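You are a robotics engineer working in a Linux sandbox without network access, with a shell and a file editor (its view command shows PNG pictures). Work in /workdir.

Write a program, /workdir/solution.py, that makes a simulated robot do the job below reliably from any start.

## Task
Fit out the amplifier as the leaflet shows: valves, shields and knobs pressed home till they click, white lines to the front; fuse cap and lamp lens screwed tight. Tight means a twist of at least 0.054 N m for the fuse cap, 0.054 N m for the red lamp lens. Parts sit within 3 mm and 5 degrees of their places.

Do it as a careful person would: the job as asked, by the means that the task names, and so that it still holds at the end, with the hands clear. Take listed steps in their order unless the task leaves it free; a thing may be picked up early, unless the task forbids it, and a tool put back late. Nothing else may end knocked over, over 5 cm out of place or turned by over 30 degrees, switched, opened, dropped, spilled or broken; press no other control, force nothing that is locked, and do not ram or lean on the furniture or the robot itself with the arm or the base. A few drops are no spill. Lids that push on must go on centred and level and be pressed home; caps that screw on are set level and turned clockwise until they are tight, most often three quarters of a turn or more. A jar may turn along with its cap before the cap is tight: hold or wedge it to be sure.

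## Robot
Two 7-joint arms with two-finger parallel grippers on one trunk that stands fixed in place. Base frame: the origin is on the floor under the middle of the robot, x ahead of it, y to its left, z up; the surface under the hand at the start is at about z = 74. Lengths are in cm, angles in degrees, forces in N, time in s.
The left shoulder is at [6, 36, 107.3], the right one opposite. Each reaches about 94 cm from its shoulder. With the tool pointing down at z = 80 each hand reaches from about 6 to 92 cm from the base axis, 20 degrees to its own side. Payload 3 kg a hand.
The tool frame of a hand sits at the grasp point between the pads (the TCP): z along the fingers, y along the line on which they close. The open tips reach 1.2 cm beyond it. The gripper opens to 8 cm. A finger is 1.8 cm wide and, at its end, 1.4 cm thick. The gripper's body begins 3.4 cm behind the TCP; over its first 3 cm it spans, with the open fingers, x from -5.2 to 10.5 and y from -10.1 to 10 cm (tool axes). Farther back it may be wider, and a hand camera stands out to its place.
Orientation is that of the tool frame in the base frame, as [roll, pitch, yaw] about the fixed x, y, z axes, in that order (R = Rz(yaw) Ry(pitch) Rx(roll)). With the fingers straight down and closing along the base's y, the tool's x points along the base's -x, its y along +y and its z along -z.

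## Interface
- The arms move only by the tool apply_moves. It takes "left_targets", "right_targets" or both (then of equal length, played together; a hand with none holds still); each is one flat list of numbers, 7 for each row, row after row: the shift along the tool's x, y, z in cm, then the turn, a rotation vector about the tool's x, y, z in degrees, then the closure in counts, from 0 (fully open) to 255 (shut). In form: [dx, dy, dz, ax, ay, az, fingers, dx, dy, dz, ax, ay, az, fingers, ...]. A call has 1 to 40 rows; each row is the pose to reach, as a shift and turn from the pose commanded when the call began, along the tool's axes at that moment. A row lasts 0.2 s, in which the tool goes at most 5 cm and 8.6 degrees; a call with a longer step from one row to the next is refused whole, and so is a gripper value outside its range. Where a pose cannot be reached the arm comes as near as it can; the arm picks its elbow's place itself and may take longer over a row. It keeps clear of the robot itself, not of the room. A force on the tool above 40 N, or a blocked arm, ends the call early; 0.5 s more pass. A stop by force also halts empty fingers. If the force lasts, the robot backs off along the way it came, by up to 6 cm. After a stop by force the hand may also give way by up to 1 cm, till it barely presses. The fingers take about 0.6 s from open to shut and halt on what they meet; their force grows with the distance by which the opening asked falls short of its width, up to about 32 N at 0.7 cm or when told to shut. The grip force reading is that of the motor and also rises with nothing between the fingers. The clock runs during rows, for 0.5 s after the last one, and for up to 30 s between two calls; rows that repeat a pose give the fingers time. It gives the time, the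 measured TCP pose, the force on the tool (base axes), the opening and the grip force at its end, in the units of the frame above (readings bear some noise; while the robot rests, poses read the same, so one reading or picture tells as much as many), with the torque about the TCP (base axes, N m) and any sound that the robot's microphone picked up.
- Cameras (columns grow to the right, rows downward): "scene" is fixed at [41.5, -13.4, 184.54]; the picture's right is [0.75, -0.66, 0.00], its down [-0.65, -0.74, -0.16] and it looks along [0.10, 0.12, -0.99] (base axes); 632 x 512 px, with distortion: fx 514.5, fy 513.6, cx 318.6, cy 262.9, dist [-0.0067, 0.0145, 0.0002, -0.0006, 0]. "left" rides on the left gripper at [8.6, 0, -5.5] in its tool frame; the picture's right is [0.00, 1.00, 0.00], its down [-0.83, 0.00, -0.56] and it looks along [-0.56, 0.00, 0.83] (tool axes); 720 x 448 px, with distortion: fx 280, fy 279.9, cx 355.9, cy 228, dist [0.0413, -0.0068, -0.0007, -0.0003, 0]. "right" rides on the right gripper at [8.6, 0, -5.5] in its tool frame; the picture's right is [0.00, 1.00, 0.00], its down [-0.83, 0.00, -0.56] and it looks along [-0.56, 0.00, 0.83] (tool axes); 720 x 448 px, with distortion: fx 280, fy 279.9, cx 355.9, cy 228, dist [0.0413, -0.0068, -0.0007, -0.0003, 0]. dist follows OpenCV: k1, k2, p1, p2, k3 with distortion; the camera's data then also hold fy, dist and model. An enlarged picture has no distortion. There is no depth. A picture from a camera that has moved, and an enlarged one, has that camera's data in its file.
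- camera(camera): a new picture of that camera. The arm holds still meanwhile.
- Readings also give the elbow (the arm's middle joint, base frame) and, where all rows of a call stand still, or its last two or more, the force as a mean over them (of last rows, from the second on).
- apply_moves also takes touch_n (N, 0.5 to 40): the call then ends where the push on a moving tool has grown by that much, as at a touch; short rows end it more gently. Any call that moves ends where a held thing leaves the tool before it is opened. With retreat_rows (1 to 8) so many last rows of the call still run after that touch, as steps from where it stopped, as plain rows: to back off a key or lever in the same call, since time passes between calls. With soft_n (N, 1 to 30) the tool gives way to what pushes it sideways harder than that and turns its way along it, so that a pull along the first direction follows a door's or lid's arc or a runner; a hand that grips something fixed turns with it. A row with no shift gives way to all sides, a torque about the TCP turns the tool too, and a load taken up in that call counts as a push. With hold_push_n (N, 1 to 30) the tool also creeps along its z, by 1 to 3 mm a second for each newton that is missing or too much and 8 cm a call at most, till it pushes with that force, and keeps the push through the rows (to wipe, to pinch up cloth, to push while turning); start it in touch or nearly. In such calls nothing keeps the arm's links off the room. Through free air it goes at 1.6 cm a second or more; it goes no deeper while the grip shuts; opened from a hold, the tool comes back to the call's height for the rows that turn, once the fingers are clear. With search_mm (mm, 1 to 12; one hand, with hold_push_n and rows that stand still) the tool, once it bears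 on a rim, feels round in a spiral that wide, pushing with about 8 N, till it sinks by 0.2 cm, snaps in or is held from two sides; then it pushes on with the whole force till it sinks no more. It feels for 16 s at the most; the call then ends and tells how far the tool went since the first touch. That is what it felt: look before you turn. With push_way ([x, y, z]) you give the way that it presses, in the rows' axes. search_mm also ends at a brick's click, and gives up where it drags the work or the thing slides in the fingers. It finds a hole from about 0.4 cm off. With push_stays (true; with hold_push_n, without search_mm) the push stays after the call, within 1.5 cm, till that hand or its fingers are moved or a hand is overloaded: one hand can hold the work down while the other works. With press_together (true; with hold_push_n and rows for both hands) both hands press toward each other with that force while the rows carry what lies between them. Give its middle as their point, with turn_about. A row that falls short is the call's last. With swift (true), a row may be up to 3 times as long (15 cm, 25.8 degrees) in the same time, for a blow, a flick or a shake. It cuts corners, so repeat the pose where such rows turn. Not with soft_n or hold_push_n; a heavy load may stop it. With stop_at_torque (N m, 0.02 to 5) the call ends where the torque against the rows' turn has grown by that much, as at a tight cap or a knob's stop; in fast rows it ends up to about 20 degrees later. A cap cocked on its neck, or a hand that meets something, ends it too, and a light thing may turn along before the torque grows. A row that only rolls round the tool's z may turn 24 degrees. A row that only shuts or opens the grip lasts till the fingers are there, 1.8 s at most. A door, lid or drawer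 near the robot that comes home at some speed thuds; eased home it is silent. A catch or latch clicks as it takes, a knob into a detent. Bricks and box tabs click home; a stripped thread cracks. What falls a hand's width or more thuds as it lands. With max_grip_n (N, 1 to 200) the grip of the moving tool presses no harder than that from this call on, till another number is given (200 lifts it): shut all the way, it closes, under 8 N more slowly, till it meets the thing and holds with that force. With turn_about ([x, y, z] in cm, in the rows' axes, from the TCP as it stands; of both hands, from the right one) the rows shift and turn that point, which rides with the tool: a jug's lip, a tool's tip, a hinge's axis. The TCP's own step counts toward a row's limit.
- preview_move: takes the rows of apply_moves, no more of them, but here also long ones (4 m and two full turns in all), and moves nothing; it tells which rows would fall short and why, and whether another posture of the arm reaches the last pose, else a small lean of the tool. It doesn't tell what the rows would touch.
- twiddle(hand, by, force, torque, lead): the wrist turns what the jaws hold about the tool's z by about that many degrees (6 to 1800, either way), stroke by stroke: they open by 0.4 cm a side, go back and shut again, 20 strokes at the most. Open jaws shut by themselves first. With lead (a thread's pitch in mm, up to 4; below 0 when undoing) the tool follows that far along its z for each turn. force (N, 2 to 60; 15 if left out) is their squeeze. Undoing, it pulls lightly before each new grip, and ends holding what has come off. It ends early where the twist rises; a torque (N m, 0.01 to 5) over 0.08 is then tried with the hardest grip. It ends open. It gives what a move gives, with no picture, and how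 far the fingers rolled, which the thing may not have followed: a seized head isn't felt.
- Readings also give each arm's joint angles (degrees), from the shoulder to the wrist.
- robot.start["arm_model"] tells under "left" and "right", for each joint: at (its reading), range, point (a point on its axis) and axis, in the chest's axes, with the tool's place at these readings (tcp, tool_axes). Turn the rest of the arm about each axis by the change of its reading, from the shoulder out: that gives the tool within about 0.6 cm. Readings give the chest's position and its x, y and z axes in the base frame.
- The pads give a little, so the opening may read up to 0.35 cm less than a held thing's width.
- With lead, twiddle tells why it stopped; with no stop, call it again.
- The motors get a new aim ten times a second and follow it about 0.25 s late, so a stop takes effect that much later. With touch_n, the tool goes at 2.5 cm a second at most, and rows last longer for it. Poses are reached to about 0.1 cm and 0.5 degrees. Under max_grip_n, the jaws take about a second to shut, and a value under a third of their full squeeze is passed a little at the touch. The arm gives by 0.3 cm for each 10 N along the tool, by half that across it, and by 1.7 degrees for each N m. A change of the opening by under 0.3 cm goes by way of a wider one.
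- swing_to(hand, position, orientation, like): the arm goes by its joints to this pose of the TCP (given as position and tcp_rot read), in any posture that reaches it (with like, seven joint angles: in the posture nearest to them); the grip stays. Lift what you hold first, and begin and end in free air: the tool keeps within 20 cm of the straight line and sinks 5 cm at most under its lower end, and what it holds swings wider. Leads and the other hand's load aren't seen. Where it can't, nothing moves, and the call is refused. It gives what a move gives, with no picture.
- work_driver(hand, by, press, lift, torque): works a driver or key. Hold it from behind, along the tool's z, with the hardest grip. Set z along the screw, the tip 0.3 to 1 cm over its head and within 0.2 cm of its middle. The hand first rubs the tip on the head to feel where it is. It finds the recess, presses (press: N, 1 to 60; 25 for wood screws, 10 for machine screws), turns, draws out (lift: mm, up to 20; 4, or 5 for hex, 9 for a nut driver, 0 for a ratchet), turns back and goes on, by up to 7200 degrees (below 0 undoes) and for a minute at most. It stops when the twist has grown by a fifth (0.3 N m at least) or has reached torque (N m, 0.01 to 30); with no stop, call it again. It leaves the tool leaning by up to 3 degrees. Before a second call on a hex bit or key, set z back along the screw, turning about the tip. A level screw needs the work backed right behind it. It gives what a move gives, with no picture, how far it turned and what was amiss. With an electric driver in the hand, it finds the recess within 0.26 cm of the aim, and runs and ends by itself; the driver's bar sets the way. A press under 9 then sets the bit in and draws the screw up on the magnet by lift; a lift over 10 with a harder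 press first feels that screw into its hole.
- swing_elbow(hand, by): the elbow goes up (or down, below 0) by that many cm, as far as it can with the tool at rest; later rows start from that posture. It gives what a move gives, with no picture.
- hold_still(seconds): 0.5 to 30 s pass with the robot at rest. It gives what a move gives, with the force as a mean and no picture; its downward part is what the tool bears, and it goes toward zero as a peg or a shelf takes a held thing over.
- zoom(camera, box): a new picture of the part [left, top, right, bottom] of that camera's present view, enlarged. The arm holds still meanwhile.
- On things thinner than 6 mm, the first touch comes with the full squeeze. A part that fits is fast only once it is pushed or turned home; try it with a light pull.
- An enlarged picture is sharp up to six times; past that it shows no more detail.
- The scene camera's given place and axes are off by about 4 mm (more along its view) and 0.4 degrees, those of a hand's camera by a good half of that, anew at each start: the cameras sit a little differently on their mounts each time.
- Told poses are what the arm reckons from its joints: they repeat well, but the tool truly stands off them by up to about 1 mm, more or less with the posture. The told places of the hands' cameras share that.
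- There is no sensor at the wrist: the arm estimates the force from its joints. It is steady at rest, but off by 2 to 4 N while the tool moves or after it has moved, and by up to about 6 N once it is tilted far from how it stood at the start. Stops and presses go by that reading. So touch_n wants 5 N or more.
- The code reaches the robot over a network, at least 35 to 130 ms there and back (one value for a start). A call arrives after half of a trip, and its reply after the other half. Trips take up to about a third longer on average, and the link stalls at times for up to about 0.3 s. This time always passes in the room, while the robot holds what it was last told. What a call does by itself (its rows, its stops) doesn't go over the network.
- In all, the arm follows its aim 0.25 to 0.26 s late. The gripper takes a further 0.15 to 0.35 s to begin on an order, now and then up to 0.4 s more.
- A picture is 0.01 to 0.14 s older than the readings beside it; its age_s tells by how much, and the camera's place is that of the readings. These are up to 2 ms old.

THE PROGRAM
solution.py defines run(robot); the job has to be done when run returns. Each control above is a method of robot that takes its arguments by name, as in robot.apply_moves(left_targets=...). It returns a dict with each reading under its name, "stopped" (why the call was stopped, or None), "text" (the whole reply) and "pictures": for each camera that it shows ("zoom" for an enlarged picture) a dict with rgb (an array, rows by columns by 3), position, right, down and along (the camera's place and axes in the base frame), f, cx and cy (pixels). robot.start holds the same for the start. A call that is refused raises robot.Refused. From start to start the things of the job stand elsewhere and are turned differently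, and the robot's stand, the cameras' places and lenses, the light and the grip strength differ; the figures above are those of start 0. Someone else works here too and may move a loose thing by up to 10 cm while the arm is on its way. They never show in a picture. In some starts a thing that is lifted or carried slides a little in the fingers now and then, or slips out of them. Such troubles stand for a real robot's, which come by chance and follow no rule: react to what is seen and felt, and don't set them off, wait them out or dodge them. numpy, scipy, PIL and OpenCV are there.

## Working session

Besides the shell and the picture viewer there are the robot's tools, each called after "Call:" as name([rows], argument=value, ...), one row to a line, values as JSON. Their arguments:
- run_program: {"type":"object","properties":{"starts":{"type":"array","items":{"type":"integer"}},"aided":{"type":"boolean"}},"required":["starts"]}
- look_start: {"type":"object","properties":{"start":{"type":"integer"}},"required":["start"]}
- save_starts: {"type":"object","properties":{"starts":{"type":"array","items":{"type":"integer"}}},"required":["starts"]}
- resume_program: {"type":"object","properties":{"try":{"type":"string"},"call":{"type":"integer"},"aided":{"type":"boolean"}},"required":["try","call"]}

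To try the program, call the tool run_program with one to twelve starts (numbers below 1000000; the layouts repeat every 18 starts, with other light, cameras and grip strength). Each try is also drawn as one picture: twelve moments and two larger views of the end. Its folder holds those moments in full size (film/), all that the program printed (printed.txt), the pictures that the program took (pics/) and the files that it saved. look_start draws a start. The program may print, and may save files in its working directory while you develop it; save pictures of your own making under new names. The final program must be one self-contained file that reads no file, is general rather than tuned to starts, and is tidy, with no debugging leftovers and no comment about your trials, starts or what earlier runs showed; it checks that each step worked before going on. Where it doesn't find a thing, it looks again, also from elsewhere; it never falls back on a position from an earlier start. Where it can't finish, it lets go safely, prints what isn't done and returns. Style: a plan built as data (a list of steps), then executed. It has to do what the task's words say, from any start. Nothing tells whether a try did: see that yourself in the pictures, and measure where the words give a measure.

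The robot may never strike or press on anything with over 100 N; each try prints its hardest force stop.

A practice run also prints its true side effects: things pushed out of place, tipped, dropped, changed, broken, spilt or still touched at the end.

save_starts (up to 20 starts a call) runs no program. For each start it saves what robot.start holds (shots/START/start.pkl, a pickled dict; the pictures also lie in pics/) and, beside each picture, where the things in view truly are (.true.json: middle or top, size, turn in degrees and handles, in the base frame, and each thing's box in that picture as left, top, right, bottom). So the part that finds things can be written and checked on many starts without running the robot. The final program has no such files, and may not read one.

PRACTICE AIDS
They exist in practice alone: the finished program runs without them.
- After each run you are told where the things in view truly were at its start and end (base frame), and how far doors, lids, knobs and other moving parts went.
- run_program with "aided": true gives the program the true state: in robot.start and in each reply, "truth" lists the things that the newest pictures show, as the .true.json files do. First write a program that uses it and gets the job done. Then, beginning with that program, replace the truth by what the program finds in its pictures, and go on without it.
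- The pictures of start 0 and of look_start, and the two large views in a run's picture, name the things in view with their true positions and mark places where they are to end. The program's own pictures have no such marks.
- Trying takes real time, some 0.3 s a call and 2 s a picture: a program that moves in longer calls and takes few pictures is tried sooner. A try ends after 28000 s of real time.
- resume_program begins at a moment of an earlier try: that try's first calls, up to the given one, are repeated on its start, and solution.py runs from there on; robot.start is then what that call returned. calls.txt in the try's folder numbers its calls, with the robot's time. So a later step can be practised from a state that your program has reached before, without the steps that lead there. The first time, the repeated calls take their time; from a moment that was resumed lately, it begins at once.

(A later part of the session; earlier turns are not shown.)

```bash
cd /workdir && cat src/60_fit.py src/90_plan.py dev/d1.py
```

```text
# ---------------------------------------------------------------- ways of fitting a part

# Shifts, along the pads and across them, at which a part is tried in its place.
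NEAR_PROBES = ((0.16, 0), (-0.16, 0), (0, 0.14), (0, -0.14), (0.16, 0.14), (-0.16, -0.14), (0.16, -0.14), (-0.16, 0.14))
FAR_PROBES = tuple((side * far, 0) for far in (0.33, 0.5, 0.7, 0.9) for side in (1, -1))
TURN_TOLERANCE = 3.0
THREAD_TURNS, THREAD_LENGTH = 3.0, 0.4
SCREW_SQUEEZE = 22.0
TIGHT_TWIST = 0.054


def hover(job, carry):
    """Bring the held part to just above the mouth of its place."""
    kind = carry.part.kind
    pose = carry.place.raised(kind.mouth - kind.home + 0.6)
    job.travel(carry.arm, pose.raised(0.8))
    carry.arm.move(pose, pace=0.5)
    carry.arm.settle(pose)


def push_down(arm, seat, force, firm_below=0.0, beyond=0.6):
    """Go down toward a pose in short steps till the part bears or is past its click; gives the height left."""
    arm.rest()
    idle, clicked, since_click = arm.force[2], arm.clicked, 0
    if arm.aim.point[2] > seat.point[2] + 2.5:
        arm.glide(arm.aim.raised(seat.point[2] + 1.8 - arm.aim.point[2]), pace=0.4, touch_n=8.0)
    for _ in range(50):
        height = arm.pose.point[2] - seat.point[2]
        since_click += arm.clicked > clicked
        if (height < -beyond or since_click > 2
                or arm.force[2] - idle > (force if height < firm_below else min(force, 9.0))
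                or arm.send([arm.aim.raised(-0.15)])["stopped"]):
            break
    return arm.pose.point[2] - seat.point[2]


def feel_in(job, carry, beyond=0.6):
    """Lower the held part into its place; where it meets a rim, feel about for the opening."""
    arm, kind = carry.arm, carry.part.kind
    hover(job, carry)
    seat, lowest = carry.place, math.inf
    for _ in range(30):
        height = push_down(arm, seat, kind.push, kind.mouth - kind.home - 0.25, beyond)
        if not arm.holds(kind):
            raise Trouble("it slipped out of the fingers")
        if arm.clicked or height < kind.entered - kind.home:
            arm.ease_off()
            return
        if height < lowest - 0.45:
            shifts = NEAR_PROBES + FAR_PROBES * bool(kind.home + height > kind.mouth - 0.4)
            probes, lowest = [seat.shifted(about_z(seat.yaw) @ (*shift, 0)) for shift in shifts], height
        if not probes:
            break
        clear, seat = max(height, lowest) + 0.25, probes.pop(0)
        arm.glide(arm.aim.raised(seat.point[2] + clear - arm.aim.point[2]), seat.raised(clear))
    raise Trouble("it does not go into its place")


def widest_stroke(job, carry):
    """The grasp from which the hand best turns a part clockwise in its place, and how far it can."""
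    sweep = sweeps(grasp_ease(carry.arm, carry.goal, job.room.solids(carry.part)))
    i, j = np.unravel_index(np.argmax(np.maximum(sweep - 20, sweep / 10) / (10 + np.abs(LEANS))), sweep.shape)
    if not sweep[i, j]:
        return carry.place, YAW_STEP
    return grasp(carry.arm, carry.goal, YAWS[i], LEANS[j]), sweep[i, j]


def set_down(job, carry):
    job.travel(carry.arm, carry.place.raised(1.3))
    carry.arm.move(carry.place.raised(0.6), pace=0.5)
    if not carry.arm.holds(carry.part.kind):
        raise Trouble("it slipped out of the fingers")
    push_down(carry.arm, carry.place, 4.5)
    job.release()


def reseat(job, carry, angle, share):
    """Take a part anew in its place, ease it up, turn it by an angle and press it down."""
    arm, kind, axis = carry.arm, carry.part.kind, carry.goal.foot
    start, sweep = widest_stroke(job, carry)
    strokes = max(math.ceil(abs(angle) / sweep), 1)
    angle /= strokes
    start = start.turned(axis, -max(angle, 0.0) - share * (sweep - abs(angle)))
    job.travel(arm, start.raised(clear_height(start, carry.goal)), open_gap(kind))
    for _ in range(strokes):
        job.take_hold(carry, start)
        arm.glide(start.raised(0.7), start.turned(axis, angle).raised(0.7), pace=0.5)
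        push_down(arm, start, kind.push, firm_below=1.0, beyond=1.0)
        arm.ease_off()
        arm.set_fingers(open_gap(kind))
    job.release()


def press_home(job, carry):
    """Press a part in till it has clicked and its white line, if it has one, faces the front."""
    arm, kind = carry.arm, carry.part.kind
    feel_in(job, carry)
    job.release()
    for share in (0.5, 0.15, 0.85, 0.5, 0.0, 1.0, 0.5, None):
        turn = job.sight_turn(arm, carry.part) if kind.keyed else arm.amp.yaw
        missing = 115.0 if turn is None else wrap(arm.amp.yaw - turn)
        if arm.clicked and abs(missing) < TURN_TOLERANCE:
            return
        if share is not None:
            reseat(job, carry, missing, share)
    raise Trouble("it does not click home with its line to the front")


def drop_in(job, carry):
    """Lower a part into its holder, let it drop home and feel that it stands there."""
    feel_in(job, carry, beyond=-0.1)
    job.release()
    pose, _ = widest_stroke(job, carry)
    job.travel(carry.arm, pose.raised(clear_height(pose, carry.goal)))
    job.take_hold(carry, pose)
    job.release()


def screw_tight(job, carry):
    """Set a part on its thread and turn it, stroke by stroke, till the fingers slip on it with a twist."""
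    arm, kind, axis = carry.arm, carry.part.kind, carry.goal.foot
    feel_in(job, carry)
    arm.glide(arm.aim.turned(axis, -carry.sweep))
    job.release()
    start, sweep = widest_stroke(job, carry)
    above, twists = start.raised(clear_height(start, carry.goal)), []
    job.travel(arm, above)
    for turns in np.arange(carry.sweep, 720 * THREAD_TURNS, sweep) / 360:
        pose = start.raised(THREAD_LENGTH * max(1 - turns / THREAD_TURNS, 0.0))
        arm.move(pose, pace=0.8)
        arm.set_fingers(0.0, SCREW_SQUEEZE)
        if not arm.holds(kind):
            raise Trouble("it came off its thread")
        arm.glide(pose.turned(axis, -sweep).raised(-0.05))
        borne = arm.feel_twist() if turns > THREAD_TURNS + 0.6 else None
        arm.set_fingers(open_gap(kind))
        if borne is not None:
            twists += list(borne - arm.feel_twist())
            if np.mean(twists) - np.std(twists) / math.sqrt(len(twists)) > TIGHT_TWIST:
                arm.move(above, pace=1.2)
                return
    raise Trouble("it does not come tight")


# ---------------------------------------------------------------- the plan

@dataclass(frozen=True)
class Step:
    """A kind of part, its place on the amplifier and the way it is fitted there."""
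    kind: Kind
    x: float
    y: float
    fasten: object

    def goal(self, arm):
        return Part(self.kind, arm.amp.to_base([self.x, self.y, self.kind.home]), arm.amp.yaw, fitted=True)


PLAN = [
    *(Step(PREAMP, VALVE_ROW, y, press_home) for y in PREAMP_SOCKETS),
    *(Step(SHIELD, VALVE_ROW, y, press_home) for y in PREAMP_SOCKETS),
    *(Step(POWER, VALVE_ROW, y, press_home) for y in OCTAL_SOCKETS[:2]),
    Step(RECTIFIER, VALVE_ROW, OCTAL_SOCKETS[2], press_home),
    Step(FUSE, FRONT_ROW, FUSE_HOLDER, drop_in),
    Step(CAP, FRONT_ROW, FUSE_HOLDER, screw_tight),
    Step(LENS, FRONT_ROW, PILOT_LAMP, screw_tight),
    *(Step(KNOB, FRONT_ROW, y, press_home) for y in SHAFTS),
]


def run(robot):
    job, to_do = Job(robot), list(PLAN)
    try:
        job.survey([step.kind for step in to_do])
        for step in PLAN:
            job.carry_out(step)
            to_do.remove(step)
    except Trouble as trouble:
        print(f"Stopped: {trouble}.")
    job.stand_back()
    print("Not done: " + ", ".join(step.kind.name for step in to_do) if to_do else "All parts are fitted.")

# ---- dev hooks: log to log.txt, snaps to out.pkl
import pickle,traceback,time
np.set_printoptions(precision=2,suppress=True,linewidth=200)
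TN={PREAMP:'small preamp valve',SHIELD:'valve shield',POWER:'black power valve',RECTIFIER:'red rectifier valve',FUSE:'fuse',CAP:'fuse cap',LENS:'red lamp lens',KNOB:'cream knob'}
LOG=open('log.txt','w'); OUT=[]; NC=[0]; LIMIT=[2000]; EY=[38]
def log(*a): print(NC[0],*a,file=LOG,flush=True)
def extra(r): return [l for l in r['text'].split('\n') if not l.startswith(('left_','right_','chest','clock','left joints','right joints','stops so far','hardest press')) and 'mean' not in l and l]
class Spy:
    def __init__(s,r): s.r=r; s.start=r.start; s.Refused=r.Refused; s.last=None; s.tag=''
    def __getattr__(s,n):
        def f(**k):
            if NC[0]>LIMIT[0]: raise SystemError('watchdog')
            r=getattr(s.r,n)(**k); NC[0]+=1; s.last=r
            if n not in('camera','zoom') and extra(r): log('   !',extra(r))
            if 'left_elbow' in r and r['left_elbow'][1]>EY[0]+.5: EY[0]=r['left_elbow'][1]; log('  ELBOW',EY[0])
            return r
        return f
def keep(a,v,p):
    OUT.append((a.robot.tag+' %d'%NC[0],dict(jpg=cv2.imencode('.jpg',np.asarray(p['rgb']),[cv2.IMWRITE_JPEG_QUALITY,96,cv2.IMWRITE_JPEG_SAMPLING_FACTOR,cv2.IMWRITE_JPEG_SAMPLING_FACTOR_444])[1],f=v.focal[0],fy=v.focal[1],cx=v.centre[0],cy=v.centre[1],dist=v.dist,tcp=v.hand.point,R=v.hand.axes,gap=v.gap,mount=a.mount,side=a.side,truth=a.robot.last.get('truth'),amp=a.amp and (a.amp.origin,a.amp.yaw)))); return v
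_l,_la=Arm.look,Arm.look_at
Arm.look=lambda a:keep(a,_l(a),a.robot.last['pictures'][a.side])
Arm.look_at=lambda a,*k:keep(a,_la(a,*k),a.robot.last['pictures']['zoom'])
def true(a,kind,near,tag):
    a.robot.tag=tag+' '+kind.name[:5]; a.look_at(a.pose.point-UP*(1+2*(kind.tips>3)) if tag!='after' else near,4.5)
    a.robot.tag=''
    if 'truth' not in a.robot.last: return
    T=[t for t in a.robot.last['truth'] if t['name']==TN[kind] and np.hypot(*(np.array(t['centre'])-near)[:2])<3]
    if not T: T=[t for t in a.robot.camera(camera='scene')['truth'] if t['name']==TN[kind] and np.hypot(*(np.array(t['centre'])-near)[:2])<3]
    for t in T[:1]: log('  T',tag,'inhand',Frame(a.pose.point,a.pose.yaw).from_base(t['centre']),'dyaw %.0f'%wrap(t['yaw']+90-a.pose.yaw),'tilt',t['tilt'],'| vs',(t['centre']-near)[:2],'foot %.1f'%(t['foot_top_z'][0]-74),'turn %.0f'%wrap(t['yaw']+90))
_f=Job.fetch
def fetch(j,c):
    log('FETCH',c.part.kind.name,c.arm.side,'m%.1f'%c.merit,c.part.foot,'turn %.0f'%c.part.turn,'yaw %.0f>%.0f lean %.0f roll %.0f open %.1f'%(c.pick.yaw,c.place.yaw,c.pick.lean,c.pick.roll,c.opening),'tilt %.0f>%.0f'%(c.part.tilt,c.goal.tilt),'->',c.goal.foot,'t=%.0f'%c.arm.readings['clock'])
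    c.arm.robot.tag='pre '+c.part.kind.name[:5]; _f(j,c); log('  gap',c.arm.gap,c.arm.read('grip_force'),c.arm.read('joint angles').round())
Job.fetch=fetch
_h=hover
def hover(j,c):
    _h(j,c); log('  joints',c.arm.read('joint angles').round()); true(c.arm,c.part.kind,c.goal.foot,'hover')
_p=push_down
def push_down(a,seat,force,*k,**kw):
    s=a.send; o=[]; f0=a.force
    def send(p,**k):
        r=s(p,**k); f=a.force-f0
        if np.abs(f).max()>3.5 or extra(r): o.append('%.2f[%.0f %.0f %.0f]%s'%(a.pose.point[2]-seat.point[2],*f,'*'*bool(extra(r))))
        return r
    a.send=send
    try: r=_p(a,seat,force,*k,**kw)
    finally: del a.send
    log('  push',a.clicked,*o,'end %.2f'%(a.pose.point[2]-seat.point[2])); return r
_r=Job.release
def release(j):
    c=j.held; _r(j); c.arm.robot.tag='line '+c.part.kind.name[:5]
Job.release=release
_so=Arm.set_out
def set_out(a,g,gap,solids,*k):
    q=a.read('joint angles'); n=NC[0]; t=a.readings['clock']; c=_so(a,g,gap,solids,*k); s=a.linkage.strain(a.read('joint angles'),[a.aim,*c],solids)
    if NC[0]>n or s>.5: log('  SWING',a.side[0],q.round(),a.read('joint angles').round(),'%.0fs strain %.1f'%(a.readings['clock']-t,s))
    return c
Arm.set_out=set_out
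_ti=Trouble.__init__
def _tinit(s,*a): _ti(s,*a); log('  RAISE',*a)
Trouble.__init__=_tinit
_s=Job.survey
def survey(j,w):
    _s(j,w)
    for a in j.arms: log(a.side,a.amp,a.mount)
    log(j.room.rack,j.room.leaflet,j.room.wall); log('PARTS',*['%s%s/%.0f'%(p.kind.name[-3:],p.foot[:2].round(1),p.turn) for p in j.room.parts if p.kind in LOOSE_KINDS and not p.fitted]); state(j)
Job.survey=survey
def state(j,**k):
    r=j.room; OUT.append(('state',dict(k,amp=(r.amp.origin,r.amp.yaw),rack=(r.rack.origin,r.rack.yaw),leaflet=(r.leaflet.origin,r.leaflet.yaw),mounts={a.side:a.mount for a in j.arms},parts=[(p.kind.name,p.foot,p.turn,p.fitted) for p in r.parts],tilts=[p.tilt for p in r.parts])))
def P(p): return p and '%s%s turn %.0f tilt %.0f'%(p.kind.name[:6],p.middle,p.turn,p.tilt)
def truths(kind,near,d=4):
    return [(t['centre'],round(wrap(t['yaw']+90)),t['tilt']) for t in OUT[-1][1].get('truth') or [] if t['name']==TN[kind] and np.hypot(*(t['centre']-near)[:2])<d]
_ex=Job.examine
def examine(j,g):
    state(j,guess=(g.kind.name,g.foot,g.turn,g.tilt)); j.arms[0].robot.tag='exam'; s,p=_ex(j,g); log('  EXAMINE',len(OUT),P(g),'=> %.2f'%s,P(p),truths(g.kind,g.middle)); return s,p
Job.examine=examine
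_lg=Job.look_again
def look_again(j):
    state(j); j.arms[0].robot.tag='again'; v=_lg(j); log('  AGAIN',len(OUT),[a.amp for a in j.arms],j.room.rack); return v
Job.look_again=look_again
_m=match
def match(v,p,r,reach):
    s,q=_m(v,p,r,reach)
    if reach==.8: log('  sight %.2f'%s,q.foot-p.foot)
    return s,q
_stu=Job.sight_turn
def sight_turn(j,a,p):
    t=_stu(j,a,p); log('  TURN',t,a.clicked,truths(p.kind,p.foot,1.5)); return t
Job.sight_turn=sight_turn
_ft=Arm.feel_twist
def feel_twist(a,*k):
    t=_ft(a,*k); log('  twist %.3f sd %.3f'%(t.mean(),t.std()),a.gap,a.read('grip_force')); return t
Arm.feel_twist=feel_twist
_print=print
def print(*a,**k):
    _print(*a,**k)
    if not k: log('PRINT',*a)
_run=run
def run(robot):
    try: _run(Spy(robot))
    except Exception as e: log(traceback.format_exc()); _print('CRASH',repr(e))
    finally: import resource; u=resource.getrusage(0); log('MEM',u.ru_maxrss//1024,'CPU',round(u.ru_utime)); pickle.dump(OUT,open('out.pkl','wb'))
```

```bash
cd /workdir && cat src/20_view.py src/28_see.py src/29_stray.py
```

```text
# ---------------------------------------------------------------- pictures

CAMERA_AXES = about_y(-34.2) @ about_z(90.0)


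class View:
    """A picture, levelled in brightness and tint, and the hand and camera that took it."""

    def __init__(self, picture, hand, gap, mount):
        self.hand, self.gap = hand, gap
        self.pixels = np.asarray(picture["rgb"])
        some = self.pixels[::4, ::4].reshape(-1, 3) + 1.0
        level = np.percentile(some.mean(-1), 75)
        tint = np.median(some / some.mean(-1, keepdims=True), 0)
        self.gain = np.float32(1 / (max(level, 4.0) * np.clip(tint, 0.88, 1.12)))
        r, g, b = cv2.split(np.float32(self.pixels) * self.gain)
        total = r + g + b + 0.3
        self.colours = np.dstack([np.log(total / 3 - 0.02), 4 * (r - g) / total, 4 * (g - b) / total])
        self.size = np.array(total.shape[::-1])
        self.focal = np.array([picture["f"], picture.get("fy", picture["f"])])
        self.centre = np.array([picture["cx"], picture["cy"]])
        self.dist = np.array(picture.get("dist", np.zeros(5)), float)
        self.remount(mount)

    @property
    def shade(self):
        return self.colours[..., 0].copy()

    @property
    def gray(self):
        return np.exp(self.colours[..., 0]) - 0.08

    @property
    def red(self):
        return self.colours[..., 1] / 4

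    @property
    def yellow(self):
        return self.colours[..., 2] / 4

    def remount(self, mount):
        """Place the camera on the hand, off its nominal seat by a shift and a turn in tool axes."""
        self.eye = self.hand.to_base(CAMERA + mount[:3])
        self.axes = self.hand.axes @ cv2.Rodrigues(np.radians(mount[3:]))[0] @ CAMERA_AXES

    def project(self, points):
        local = (np.asarray(points, float) - self.eye) @ self.axes
        depth = np.maximum(local[..., 2], 0.01)
        x, y = np.clip(local[..., 0] / depth, -1.7, 1.7), np.clip(local[..., 1] / depth, -1.7, 1.7)
        k1, k2, p1, p2, k3 = self.dist
        r2 = x * x + y * y
        k = 1 + r2 * (k1 + r2 * (k2 + r2 * k3))
        bent = np.stack([x * k + 2 * p1 * x * y + p2 * (r2 + 2 * x * x),
                         y * k + p1 * (r2 + 2 * y * y) + 2 * p2 * x * y], -1)
        return bent * self.focal + self.centre

    def shows(self, points, margin=2):
        pixels = self.project(points)
        return ((pixels >= margin) & (pixels <= self.size - 1 - margin)).all(-1)

    def sample(self, image, points):
        """The image's values at a 2-D array of points in space."""
        pixels = self.project(points).astype(np.float32)
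        return cv2.remap(image, pixels[..., 0], pixels[..., 1], cv2.INTER_LINEAR,
                         borderMode=cv2.BORDER_REPLICATE)

    def unhidden(self, shapes=()):
        """A picture that is 1 where neither the fingers nor some convex shapes are in the way."""
        mask = np.ones(self.size[::-1], np.float32)
        mask[[0, -1]] = mask[:, [0, -1]] = 0
        finger = np.array([(x, self.gap / 2 + y, z) for x in (-1.05, 1.05)
                           for y, z in ((-0.1, 1.3), (1.7, 1.3), (2.9, -2.0), (2.9, -5.0), (-0.1, -5.0))])
        for shape in (*shapes, *(self.hand.to_base(finger * (1, side, 1)) for side in (-1, 1))):
            cv2.fillConvexPoly(mask, cv2.convexHull(self.project(shape).astype(np.int32)), 0)
        return mask

    def pixel_size(self, point):
        return float(np.linalg.norm(point - self.eye) / self.focal[0])


def grid(half_x, half_y, pitch):
    """Points of a level patch about the origin; rows run along x, columns along y."""
    nx, ny = round(half_x / pitch), round(half_y / pitch)
    x, y = np.mgrid[-nx:nx + 1, -ny:ny + 1] * pitch
    return np.stack([x, y, np.zeros_like(x)], -1)


def disc(points, centre, radius, soft):
    """1 inside a disc and 0 outside it, with a soft edge."""
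    distance = np.hypot(points[..., 0] - centre[0], points[..., 1] - centre[1])
    return np.clip((radius - distance) / soft + 0.5, 0, 1)


def correlate(image, pattern, mask=None):
    mask = None if mask is None else mask.astype(np.float32)
    scores = cv2.matchTemplate(image.astype(np.float32), pattern.astype(np.float32),
                               cv2.TM_CCOEFF_NORMED, mask=mask)
    return np.where(np.abs(scores) <= 1.001, scores, 0.0)


def peak(scores):
    """The best score and its offset from the middle of the map, to a fraction of a cell."""
    i, j = np.unravel_index(np.argmax(scores), scores.shape)
    if min(i, j) == 0 or i == scores.shape[0] - 1 or j == scores.shape[1] - 1:
        return 0.0, np.zeros(2)
    fine = [0.5 * (a - c) / min(a - 2 * b + c, -1e-9)
            for a, b, c in (scores[i - 1:i + 2, j], scores[i, j - 1:j + 2])]
    return float(scores[i, j]), np.array([i, j]) + fine - (np.array(scores.shape) - 1) / 2


def find_edges(view, image, free, shape, span):
    """Probe across a convex shape's outline for the places where the image falls most steeply.

    Gives weights that mix the shape's points into the probed ones, and for each of these the
    outward way, the edge's pixel and the fall there.
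    """
    pixels = view.project(shape)
    size = view.pixel_size(shape.mean(0))
    corners = cv2.convexHull(pixels.astype(np.float32), returnPoints=False).ravel()
    sides = pixels[np.roll(corners, -1)] - pixels[corners]
    run = np.r_[0, np.cumsum(np.linalg.norm(sides, axis=1))]
    side, share = np.divmod(np.interp((np.arange(120) + 0.5) / 120 * run[-1], run, np.arange(len(run))), 1)
    side = side.astype(int)
    ends = np.eye(len(shape))
    mix = ends[corners[side]] * (1 - share[:, None]) + ends[np.roll(corners, -1)[side]] * share[:, None]
    outward = unit(sides[side] @ [[0, -1], [1, 0]])
    steps = np.arange(-span / size - 4, span / size + 4, 0.25)
    probes = ((mix @ pixels)[:, None] + steps[:, None] * outward[:, None]).astype(np.float32)
    profile = cv2.remap(cv2.GaussianBlur(image, (0, 0), 1.0), probes, None, cv2.INTER_LINEAR)
    seen = cv2.remap(free, probes, None, cv2.INTER_NEAREST).all(1)
    steep = cv2.GaussianBlur(profile[:, 8:-16] - profile[:, 16:-8], (9, 1), 2.0)
    rows, best = np.arange(len(mix)), steep.argmax(1)
    fall = profile[rows, best] - profile[rows, best + 24]
    return mix[seen], outward[seen], probes[rows, best + 12][seen], fall[seen]


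def fit_outline(sights, shape, guess, span, contrast):
    """Fit a convex shape(p) to its outline in sights, each a view, an image and a mask.

    The images are brighter inside the outline. Gives p and the share of the outline that agrees.
    """
    p = np.array(guess, float)
    for span in (span, span / 2, span / 4, 0.05):
        edges = [(view, *find_edges(view, image, free, shape(p), span)) for view, image, free in sights]

        def errors(q):
            misses = [((mix @ view.project(shape(q)) - pixels) * outward).sum(1)[fall > contrast]
                      * view.pixel_size(shape(p).mean(0)) for view, mix, outward, pixels, fall in edges]
            return np.concatenate(misses + [0.01 * (q - guess)])

        fit = least_squares(errors, p, loss="cauchy", f_scale=max(span / 6, 0.025))
        p = fit.x
    grain = max(0.05, 0.8 * sights[0][0].pixel_size(shape(p).mean(0)))
    return p, np.sum(np.abs(fit.fun[:-len(p)]) < grain) / (120 * len(sights))


# ---------------------------------------------------------------- seeing the other things

MAP_PITCH = 0.15
TABLE_MAP = grid(33.0, 60.0, MAP_PITCH) + (68.0, -2.0, TABLE)
WIDE_MAP = grid(40.0, 66.0, MAP_PITCH) + (64.0, 2.0, TABLE)


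def mosaic(views, image_name, points):
    """What most of the views show at a 2-D array of points."""
    layers = np.ma.array([view.sample(getattr(view, image_name), points) for view in views],
                         mask=[view.sample(view.unhidden(), points) < 1 for view in views])
    return np.ma.median(layers, 0).filled(np.ma.median(layers))


def turned_map(image, frame, half_x, half_y):
    """A part of an image of the table, laid out along a frame."""
    cells = (frame.to_base(grid(half_x, half_y, MAP_PITCH)) - TABLE_MAP[0, 0]) / MAP_PITCH
    return cv2.remap(image.astype(np.float32), cells[..., 1::-1].astype(np.float32), None,
                     cv2.INTER_LINEAR, borderMode=cv2.BORDER_REPLICATE)


def best_box(image, around, half, box, yaws, prepare=lambda patch: patch):
    """The mean and the frame of the box that is brightest in an image of the table."""
    found = []
    for yaw in yaws:
        frame = Frame(np.array([*around, TABLE]), yaw)
        size = [2 * round(length / MAP_PITCH) + 1 for length in box]
        means = cv2.blur(prepare(turned_map(image, frame, *half)), size[::-1], borderType=cv2.BORDER_CONSTANT)
        mean, offset = peak(means)
        found.append((mean, frame.at(*(offset * MAP_PITCH), 0)))
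    return best_of(found)


def spot_leaflet(views, amp):
    """The middle of the leaflet's lower edge, or None."""
    def step_up(patch):
        return np.clip(np.roll(patch, -3, 0) - np.maximum(np.roll(patch, 3, 0), -0.1), 0, 0.3)

    shade = mosaic(views, "shade", TABLE_MAP + 0.2 * UP)
    mean, frame = best_box(shade - np.median(shade), amp.to_base([22, 0, 0])[:2], (11, 42), (0.15, 20.8),
                           np.arange(-35.0, 36), step_up)
    return frame if mean > 0.13 else None


def spot_wall(views, amp):
    """The foot of the wall to the left of the amplifier, which is warmer in tint than the table, or None."""
    points = amp.at(0, 58, 0).to_base(grid(28.0, 25.0, 0.5))
    warmth = np.percentile(mosaic(views, "red", points) + mosaic(views, "yellow", points), 30, axis=0)
    step = np.convolve(np.minimum(warmth - np.median(warmth[:25]), 0.03), np.repeat([0.1, -0.1], 10), "valid")
    return Frame(points[len(points) // 2, step.argmax() + 10], amp.yaw) if step.max() > 0.013 else None


def spot_rack(views):
    points = TABLE_MAP + RACK_TOP * UP
    wood = (mosaic(views, "red", points) > 0.06) & (mosaic(views, "yellow", points) > 0.06)
    mean, frame = best_box(wood, (68, 25), (42, 42), RACK_HALF, np.arange(-80.0, 81, 2))
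    return frame.at(-RACK_MIDDLE[0], -RACK_MIDDLE[1], 0) if mean > 0.5 else None


def fit_rack(views, rack, in_the_way, span):
    """The rack's frame as the views show it, or None if it is not about where expected."""
    corners = np.array([(x, y, 0) for x in (-1, 1) for y in (-1, 1)]) * (*np.subtract(RACK_HALF, 0.5), 0)
    block = (corners[:, None] + lathe(((0.5, 0.0), (0.5, RACK_TOP)))[::3]).reshape(-1, 3) + (*RACK_MIDDLE, 0)

    def frame(p):
        return Frame(rack.origin + (p[0], p[1], 0), rack.yaw + p[2])

    sights = [(view, np.minimum(view.red, view.yellow), view.unhidden(in_the_way)) for view in views]
    p, share = fit_outline(sights, lambda p: frame(p).to_base(block), np.zeros(3), span, 0.04)
    return frame(p) if share > 0.2 else None


def racked_parts(rack):
    return [Part(kind, rack.to_base(place), rack.yaw) for kind, *place in RACK_PLACES]


def locate_rack(views):
    """The rack's frame, or None."""
    rack = spot_rack(views)
    rack = rack and fit_rack(views, rack, [], 1.5)
    return rack and (fit_rack(views, rack, [part.shape(0.3) for part in racked_parts(rack)], 0.5) or rack)


def spot_clutter(views, known):
    """Solids for the gaudy things that lie about: low ones for leads, tall ones for the rest."""
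    points = TABLE_MAP + 0.4 * UP
    gaudy = np.hypot(mosaic(views, "red", points), mosaic(views, "yellow", points)) > 0.17
    for solid in known:
        gaudy &= solid.distance(TABLE_MAP) > 2.5
    count, labels = cv2.connectedComponents(cv2.dilate(gaudy.astype(np.uint8), np.ones((5, 5), np.uint8)))
    solids = []
    for blob in (np.uint8(labels == label) for label in range(1, count)):
        middle, size, yaw = cv2.minAreaRect(np.argwhere(blob))
        half = np.array(size) * MAP_PITCH / 2
        if half.max() > 4.0:
            bulky = cv2.erode(blob, np.ones((24, 24), np.uint8)).any()
            top = TABLE_MAP[0, 0] + (*np.multiply(middle, MAP_PITCH), 8.0 if bulky else 1.5)
            half += 2.5 if bulky else np.where(half == half.max(), 3.0, -0.3)
            solids.append(Solid(Frame(top, yaw), *half, 0))
    return solids


def ring_means(image, inner, outer, sectors):
    """About each point of a map, the means over the sectors of a ring, sorted."""
    points = grid(outer, outer, MAP_PITCH)
    radius = np.linalg.norm(points, axis=-1)
    sector = (np.arctan2(points[..., 1], points[..., 0]) / (2 * np.pi) % 1 * sectors).astype(int)
    kernels = [(radius >= inner) & (radius <= outer) & (sector == k) for k in range(sectors)]
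    return np.sort([cv2.filter2D(image, -1, kernel / kernel.sum()) for kernel in kernels], 0)


def likeness(view, kind, points):
    """How much each point of the table looks as if such a part stood on it; 1 is plainly so."""
    points = points + UP * {CAP: 1.3, LENS: 1.5}.get(kind, kind.height)
    shade, red, yellow = (view.sample(image, points) for image in (view.shade, view.red, view.yellow))
    if kind is KNOB:
        signs = [(ring_means(yellow, 0.85, 1.15, 4)[1] - ring_means(yellow, 0, 0.6, 1)[0]) / 0.025,
                 (ring_means(shade, 0.9, 1.2, 4)[:2].mean(0) - ring_means(shade, 0.2, 0.75, 4)[1]) / 0.4]
    elif kind is SHIELD:
        signs = [(ring_means(shade, 0.85, 1.25, 6)[0] - ring_means(shade, 0, 0.45, 1)[0]) / 1.0,
                 (0.07 - ring_means(yellow + red, 0, 1.2, 1)[0]) / 0.03]
    elif kind is CAP:
        signs = [(ring_means(shade, 1.4, 1.9, 6)[1] - ring_means(shade, 0.3, 0.75, 6)[-1]) / 0.6,
                 (0.06 - ring_means(np.abs(yellow + red), 0, 1.2, 1)[0]) / 0.03]
    else:
        signs = [(ring_means(red, 0, 0.55, 4)[0] - 1.5 * ring_means(red, 1.1, 1.6, 8)[-1]) / 0.3]
    seen = cv2.erode(view.sample(view.unhidden(), points), np.ones((13, 13), np.uint8)) == 1
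    return np.clip(np.min(signs, 0), 0, 1.3) * seen


def spot_parts(views, kind, solids):
    """Places on the table that look like such a part from two sides, with scores, best first."""
    maps = np.sort([cv2.dilate(likeness(view, kind, TABLE_MAP), np.ones((3, 3), np.uint8))
                    for view in views], 0)
    scores = cv2.GaussianBlur(0.25 * maps[-1] + 0.55 * maps[-2] + 0.2 * maps[-3:][0], (0, 0), 0.8)
    found = []
    while scores.max() > 0.3:
        cell = np.unravel_index(scores.argmax(), scores.shape)
        if all(solid.distance(TABLE_MAP[cell]) > 0.4 for solid in solids):
            found.append((float(scores[cell]), TABLE_MAP[cell]))
        scores[np.linalg.norm(TABLE_MAP - TABLE_MAP[cell], axis=-1) < 2 * kind.radius] = 0
    return found


OUTLINES = {KNOB: ((0.88, 1.6),), SHIELD: ((0.7, 5.8),), CAP: ((0.88, 0.0), (0.88, 1.9), (0.8, 2.0)),
            LENS: ((0.76, 1.1), (0.71, 1.45), (0.54, 1.74), (0.3, 1.93), (0.02, 2.0))}


def line_turn(views, top):
    """The turn of the white line on a knob's top, and how many times brighter than the top it is."""
    angles = np.arange(0.0, 360, 0.5)
    spokes = top + heading(angles + 180)[:, None] * np.linspace(0.3, 0.75, 12)[:, None]
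    light = sum((view.sample(view.gray, spokes).mean(1) for view in views if view.shows(spokes).all()),
                np.full(len(angles), 1e-3))
    near = np.abs(wrap(angles - angles[light.argmax()])) < 40
    line = near & (light >= (light.max() + np.median(light)) / 2)
    return bearing(line @ heading(angles)), light.max() / np.median(light)


def fit_part(view, kind, near, reach=1.6):
    """The foot and turn of such a part standing near a place, or None."""
    points = grid(reach + 2.0, reach + 2.0, MAP_PITCH) + near
    scores = cv2.GaussianBlur(likeness(view, kind, points), (0, 0), 1.0)
    scores[np.linalg.norm(points - near, axis=-1) > reach] = 0
    if scores.max() < 0.25:
        return None
    rough = points[np.unravel_index(scores.argmax(), scores.shape)]
    shape = rough + lathe(OUTLINES[kind])
    sights = [(view, view.red if kind is LENS else -view.shade, view.unhidden())]
    shift, share = fit_outline(sights, lambda p: shape + (*p, 0), np.zeros(2), 0.3, 0.15)
    foot = rough + (*shift, 0)
    turn, contrast = line_turn([view], foot + UP * kind.height) if kind.keyed else (0.0, np.inf)
    return Frame(foot, turn) if share > 0.45 and contrast > 1.5 else None


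# The radius on which a valve's white line lies, the height of its middle and half its length.
STRIPS = {PREAMP: (1.05, 3.2, 1.2), POWER: (1.65, 2.55, 0.9), RECTIFIER: (1.65, 2.55, 0.9)}


def strip_turn(view, part):
    """The turn of the white line on an upright valve, or None if the line is on its far side."""
    (radius, height, half), pitch, width = STRIPS[part.kind], 0.01, 26
    image, facing = view.shade, bearing(view.eye - part.foot)
    across = heading(facing + 90)

    def slopes(shift, slant, length, points):
        axis = shift * across + (UP + slant * across) * np.linspace(-length, length, 60)[:, None, None]
        shade = view.sample(image, part.foot + UP * height + axis + points)
        return gaussian_filter1d(shade, 2.5, order=1, mode="nearest")

    def symmetry(axis):
        rim = across * np.arange(0.7 * radius, radius + 0.08, pitch)[:, None]
        return np.prod([np.tanh(slopes(*axis, 2 * half, side * rim) / 0.025) for side in (-1, 1)], 0).sum()

    axis = max(product(np.arange(-0.35, 0.35, pitch), np.arange(-0.04, 0.045, 0.01)), key=symmetry)
    angles = facing + np.degrees(np.arange(-1.2, 1.2, pitch / radius))
    slope = np.median(slopes(*axis, half, heading(angles) * (radius + 0.02)), 0)
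    rise, fall = np.maximum(slope[:-width], 0), -slope[width:]
    best = np.argmax(rise * fall)
    return wrap(angles[best + width // 2] + 180) if min(rise[best], fall[best]) > 0.04 else None


# ---------------------------------------------------------------- seeing parts that have strayed

# Colours, as in View.colours.
HOLE, BLACK, DARK, GLASS, STEEL, WHITE = ((shade, 0, 0) for shade in (-2.3, -1.6, -1.3, -0.9, 0.1, 0.45))
NICKEL, RED, CREAM = (-0.3, 0.08, 0.12), (-0.65, 1.6, 0.06), (0.1, 0.16, 0.48)


def valve_looks(radius, pin_ring, neck, low, high, top):
    """A valve's glass, its getter, its plate between two mica discs, and its pins."""
    shoulder = top - 0.93 * radius
    return [(GLASS, np.vstack([drum(radius, neck, neck), dome(radius, shoulder, top)])),
            (DARK, dome(0.94 * radius, shoulder, top - 0.06)),
            (DARK, drum(0.57 * radius, low + 0.05, high - 0.05)),
            *((NICKEL, drum(0.86 * radius, z - 0.05, z + 0.05)) for z in (low, high)),
            *((NICKEL, drum(0.09 * pin_ring, 0.1, min(neck, 1.25)) + way * pin_ring)
              for way in heading(np.arange(10.0, 360, 60)))]


def octal_base(colour):
    return [(colour, drum(0.4, 0, 1.25)), (colour, drum(1.63, 1.25, 3.8))]


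# Each kind of part as convex pieces with their colours.
LOOKS = {
    PREAMP: valve_looks(1.05, 0.6, 0.68, 1.55, 3.45, 5.27),
    POWER: valve_looks(1.5, 0.88, 3.8, 4.6, 8.15, 10.2) + octal_base(BLACK),
    RECTIFIER: valve_looks(1.5, 0.88, 3.8, 4.6, 6.9, 8.6) + octal_base(RED),
    SHIELD: [(STEEL, drum(1.45, 0, 5.7)), (DARK, drum(1.3, 0, 0)), (NICKEL, drum(1.35, 5.7, 5.8)),
             (BLACK, drum(0.7, 5.8, 5.8))],
    FUSE: [(WHITE, drum(0.3, 0.72, 2.48)), (STEEL, drum(0.32, 0, 0.72)), (STEEL, drum(0.32, 2.48, 3.2))],
    CAP: [(BLACK, drum(0.9, 0, 2.0)), (HOLE, drum(0.65, 0, 0))],
    LENS: [(NICKEL, drum(0.85, 0, 1.0)), (DARK, drum(0.62, 0, 0)), (RED, dome(0.78, 1.0, 2.0))],
    KNOB: [(CREAM, drum(1.0, 0.2, 1.6)), (CREAM, drum(1.15, 0, 0.2)), (GLASS, drum(0.35, 0, 0)),
           (DARK, drum(0.88, 1.6, 1.6))],
}
# How well each kind matches its looks where it is plainly seen.
PLAIN_MATCH = {PREAMP: 0.37, POWER: 0.43, RECTIFIER: 0.44, SHIELD: 0.49, FUSE: 0.57, CAP: 0.68, LENS: 0.58, KNOB: 0.6}


def paint(view, part, floor, cells, pitch):
    """How a part would look on a level patch through its middle: its colours and its cover."""
    image = np.zeros((2 * cells + 1, 2 * cells + 1, 4), np.float32)
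    middle, eye_height = part.middle, part.from_base(view.eye)[2]
    for colour, piece in sorted(LOOKS[part.kind], reverse=True,
                                key=lambda look: (look[0] is GLASS, abs(look[1][:, 2].mean() - eye_height))):
        rays = np.maximum(part.to_base(piece), (-np.inf, -np.inf, floor)) - view.eye
        flat = view.eye + rays * (middle[2] - view.eye[2]) / rays[:, 2:] - middle
        corners = ((flat[:, 1::-1] / pitch + cells) * 16).astype(np.int32)
        cv2.fillConvexPoly(image, cv2.convexHull(corners), (*colour, 1), shift=4)
    return image


def edge_ways(image, faint):
    """The ways in which an image's edges run, as vectors at twice their angle and up to 1 long."""
    a, b = np.gradient(cv2.GaussianBlur(image, (0, 0), 1.2), axis=(0, 1))
    ways = np.dstack([(a * a - b * b).sum(-1), 2 * (a * b).sum(-1)])
    return ways / ((a * a + b * b).sum(-1, keepdims=True) + faint ** 2)


def match(views, part, room, reach):
    """A score, about 1 for a plain sight, and the part shifted level to where the views show it best."""
    def slide(image, pattern):
        return cv2.matchTemplate(np.float32(image), np.float32(pattern), cv2.TM_CCORR)

    kind, scores = part.kind, 0
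    pitch = max(kind.radius / 14, 0.045)
    cells, more = round((0.75 * math.hypot(kind.height, 2 * kind.radius) + 0.3) / pitch), round(reach / pitch)
    points = grid((cells + more) * pitch, (cells + more) * pitch, pitch) + part.middle
    floor = min(room.floor(part.middle), part.middle[2])
    for view in views:
        model, seen = paint(view, part, floor, cells, pitch), view.sample(view.colours, points)
        edges, cover, hues = edge_ways(model, 0.12), model[..., 3:] / (model[..., 3].sum() + 1), model[..., :3]
        misfit = slide((seen ** 2).sum(-1), cover) - 2 * slide(seen, cover * hues) + (cover * hues ** 2).sum()
        scores += slide(edge_ways(seen, 0.03), edges) / (np.linalg.norm(edges, axis=-1).sum() + 1) - 0.15 * misfit
    cell = np.unravel_index(scores.argmax(), scores.shape)
    return scores[cell] / len(views) / PLAIN_MATCH[kind], part.moved((*(np.subtract(cell, more) * pitch), 0))


def refine(views, part, room, strides):
    """Climb from a pose of a part to the nearest one that fits the views best."""
    score, part = match(views, part, room, 0.4)
    steps = [(0, 5, 0), (0, 0, 5), (0.3, 0, 0)] if part.lying else [(0.3, 0, 0)]
    for stride, (rise, turn, tilt) in product(strides, steps):
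        tries = [part.moved(UP * rise * by, turn * by, tilt * by) for by in (stride, -stride)]
        score, part = best_of([(score, part)] + [match(views, one, room, 0.2 + 0.2 * stride) for one in tries])
    return score, part


def find_part(views, guess, room):
    """A score and the pose of a part that stands or lies near a guess and is none of those known."""
    def likeliest(scored, count):
        ranked = sorted(scored, key=lambda pair: -pair[0])
        return list(islice((pair for pair in ranked if room.admits(pair[1])), count))

    attitudes = [(0, 0), (0, 180)] + [(turn, 90) for turn in range(0, 360, 12)]
    floors = np.unique(room.floor(guess.middle + grid(2.0, 2.0, 2.0)))
    poses = [guess] + [guess.moved(0, turn, tilt - guess.tilt).resting(floor)
                       for (turn, tilt), floor in product(attitudes, floors)]
    rough = likeliest((match(views, pose, room, 2.2) for pose in poses), 4)
    better = likeliest((refine(views, part, room, (2, 1, 0.5)) for _, part in rough), 1)
    return best_of(likeliest((refine(views, either, room, (1, 1, 0.5, 0.25))
                              for _, part in better for either in (part, part.reversed())), 1))


def spot_changes(before, after, kind, room, explained):
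    """Places where two sets of the same views differ as by such a part, but for some shapes."""
    points = np.dstack([WIDE_MAP[..., :2], room.floor(WIDE_MAP) + kind.radius])
    layers = []
    for old, new in zip(before, after):
        change = cv2.GaussianBlur(new.sample(new.colours, points) - old.sample(old.colours, points), (0, 0), 1)
        change -= np.median((new.colours - old.colours)[::4, ::4], (0, 1))
        layer = np.clip((np.linalg.norm(change, axis=-1) - 0.13) / 0.3, 0, 1)
        layer *= new.sample(new.unhidden(explained), points) == 1
        layers.append(cv2.GaussianBlur(layer, (0, 0), 0.5 * kind.radius / MAP_PITCH))
    scores, found = np.sort(layers, 0)[-4:].mean(0), []
    while len(found) < 12 and scores.max() > 0.2:
        cell = np.unravel_index(scores.argmax(), scores.shape)
        blobs = cv2.connectedComponents(np.uint8(scores > 0.4 * scores[cell]))[1]
        near = np.linalg.norm((points - points[cell])[..., :2], axis=-1) < kind.height + kind.radius
        blob = near & (blobs == blobs[cell])
        found.append((float(scores[cell]), points[blob].mean(0)))
        scores[cv2.dilate(np.uint8(blob), np.ones((9, 9), np.uint8)) > 0] = 0
    return found
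```

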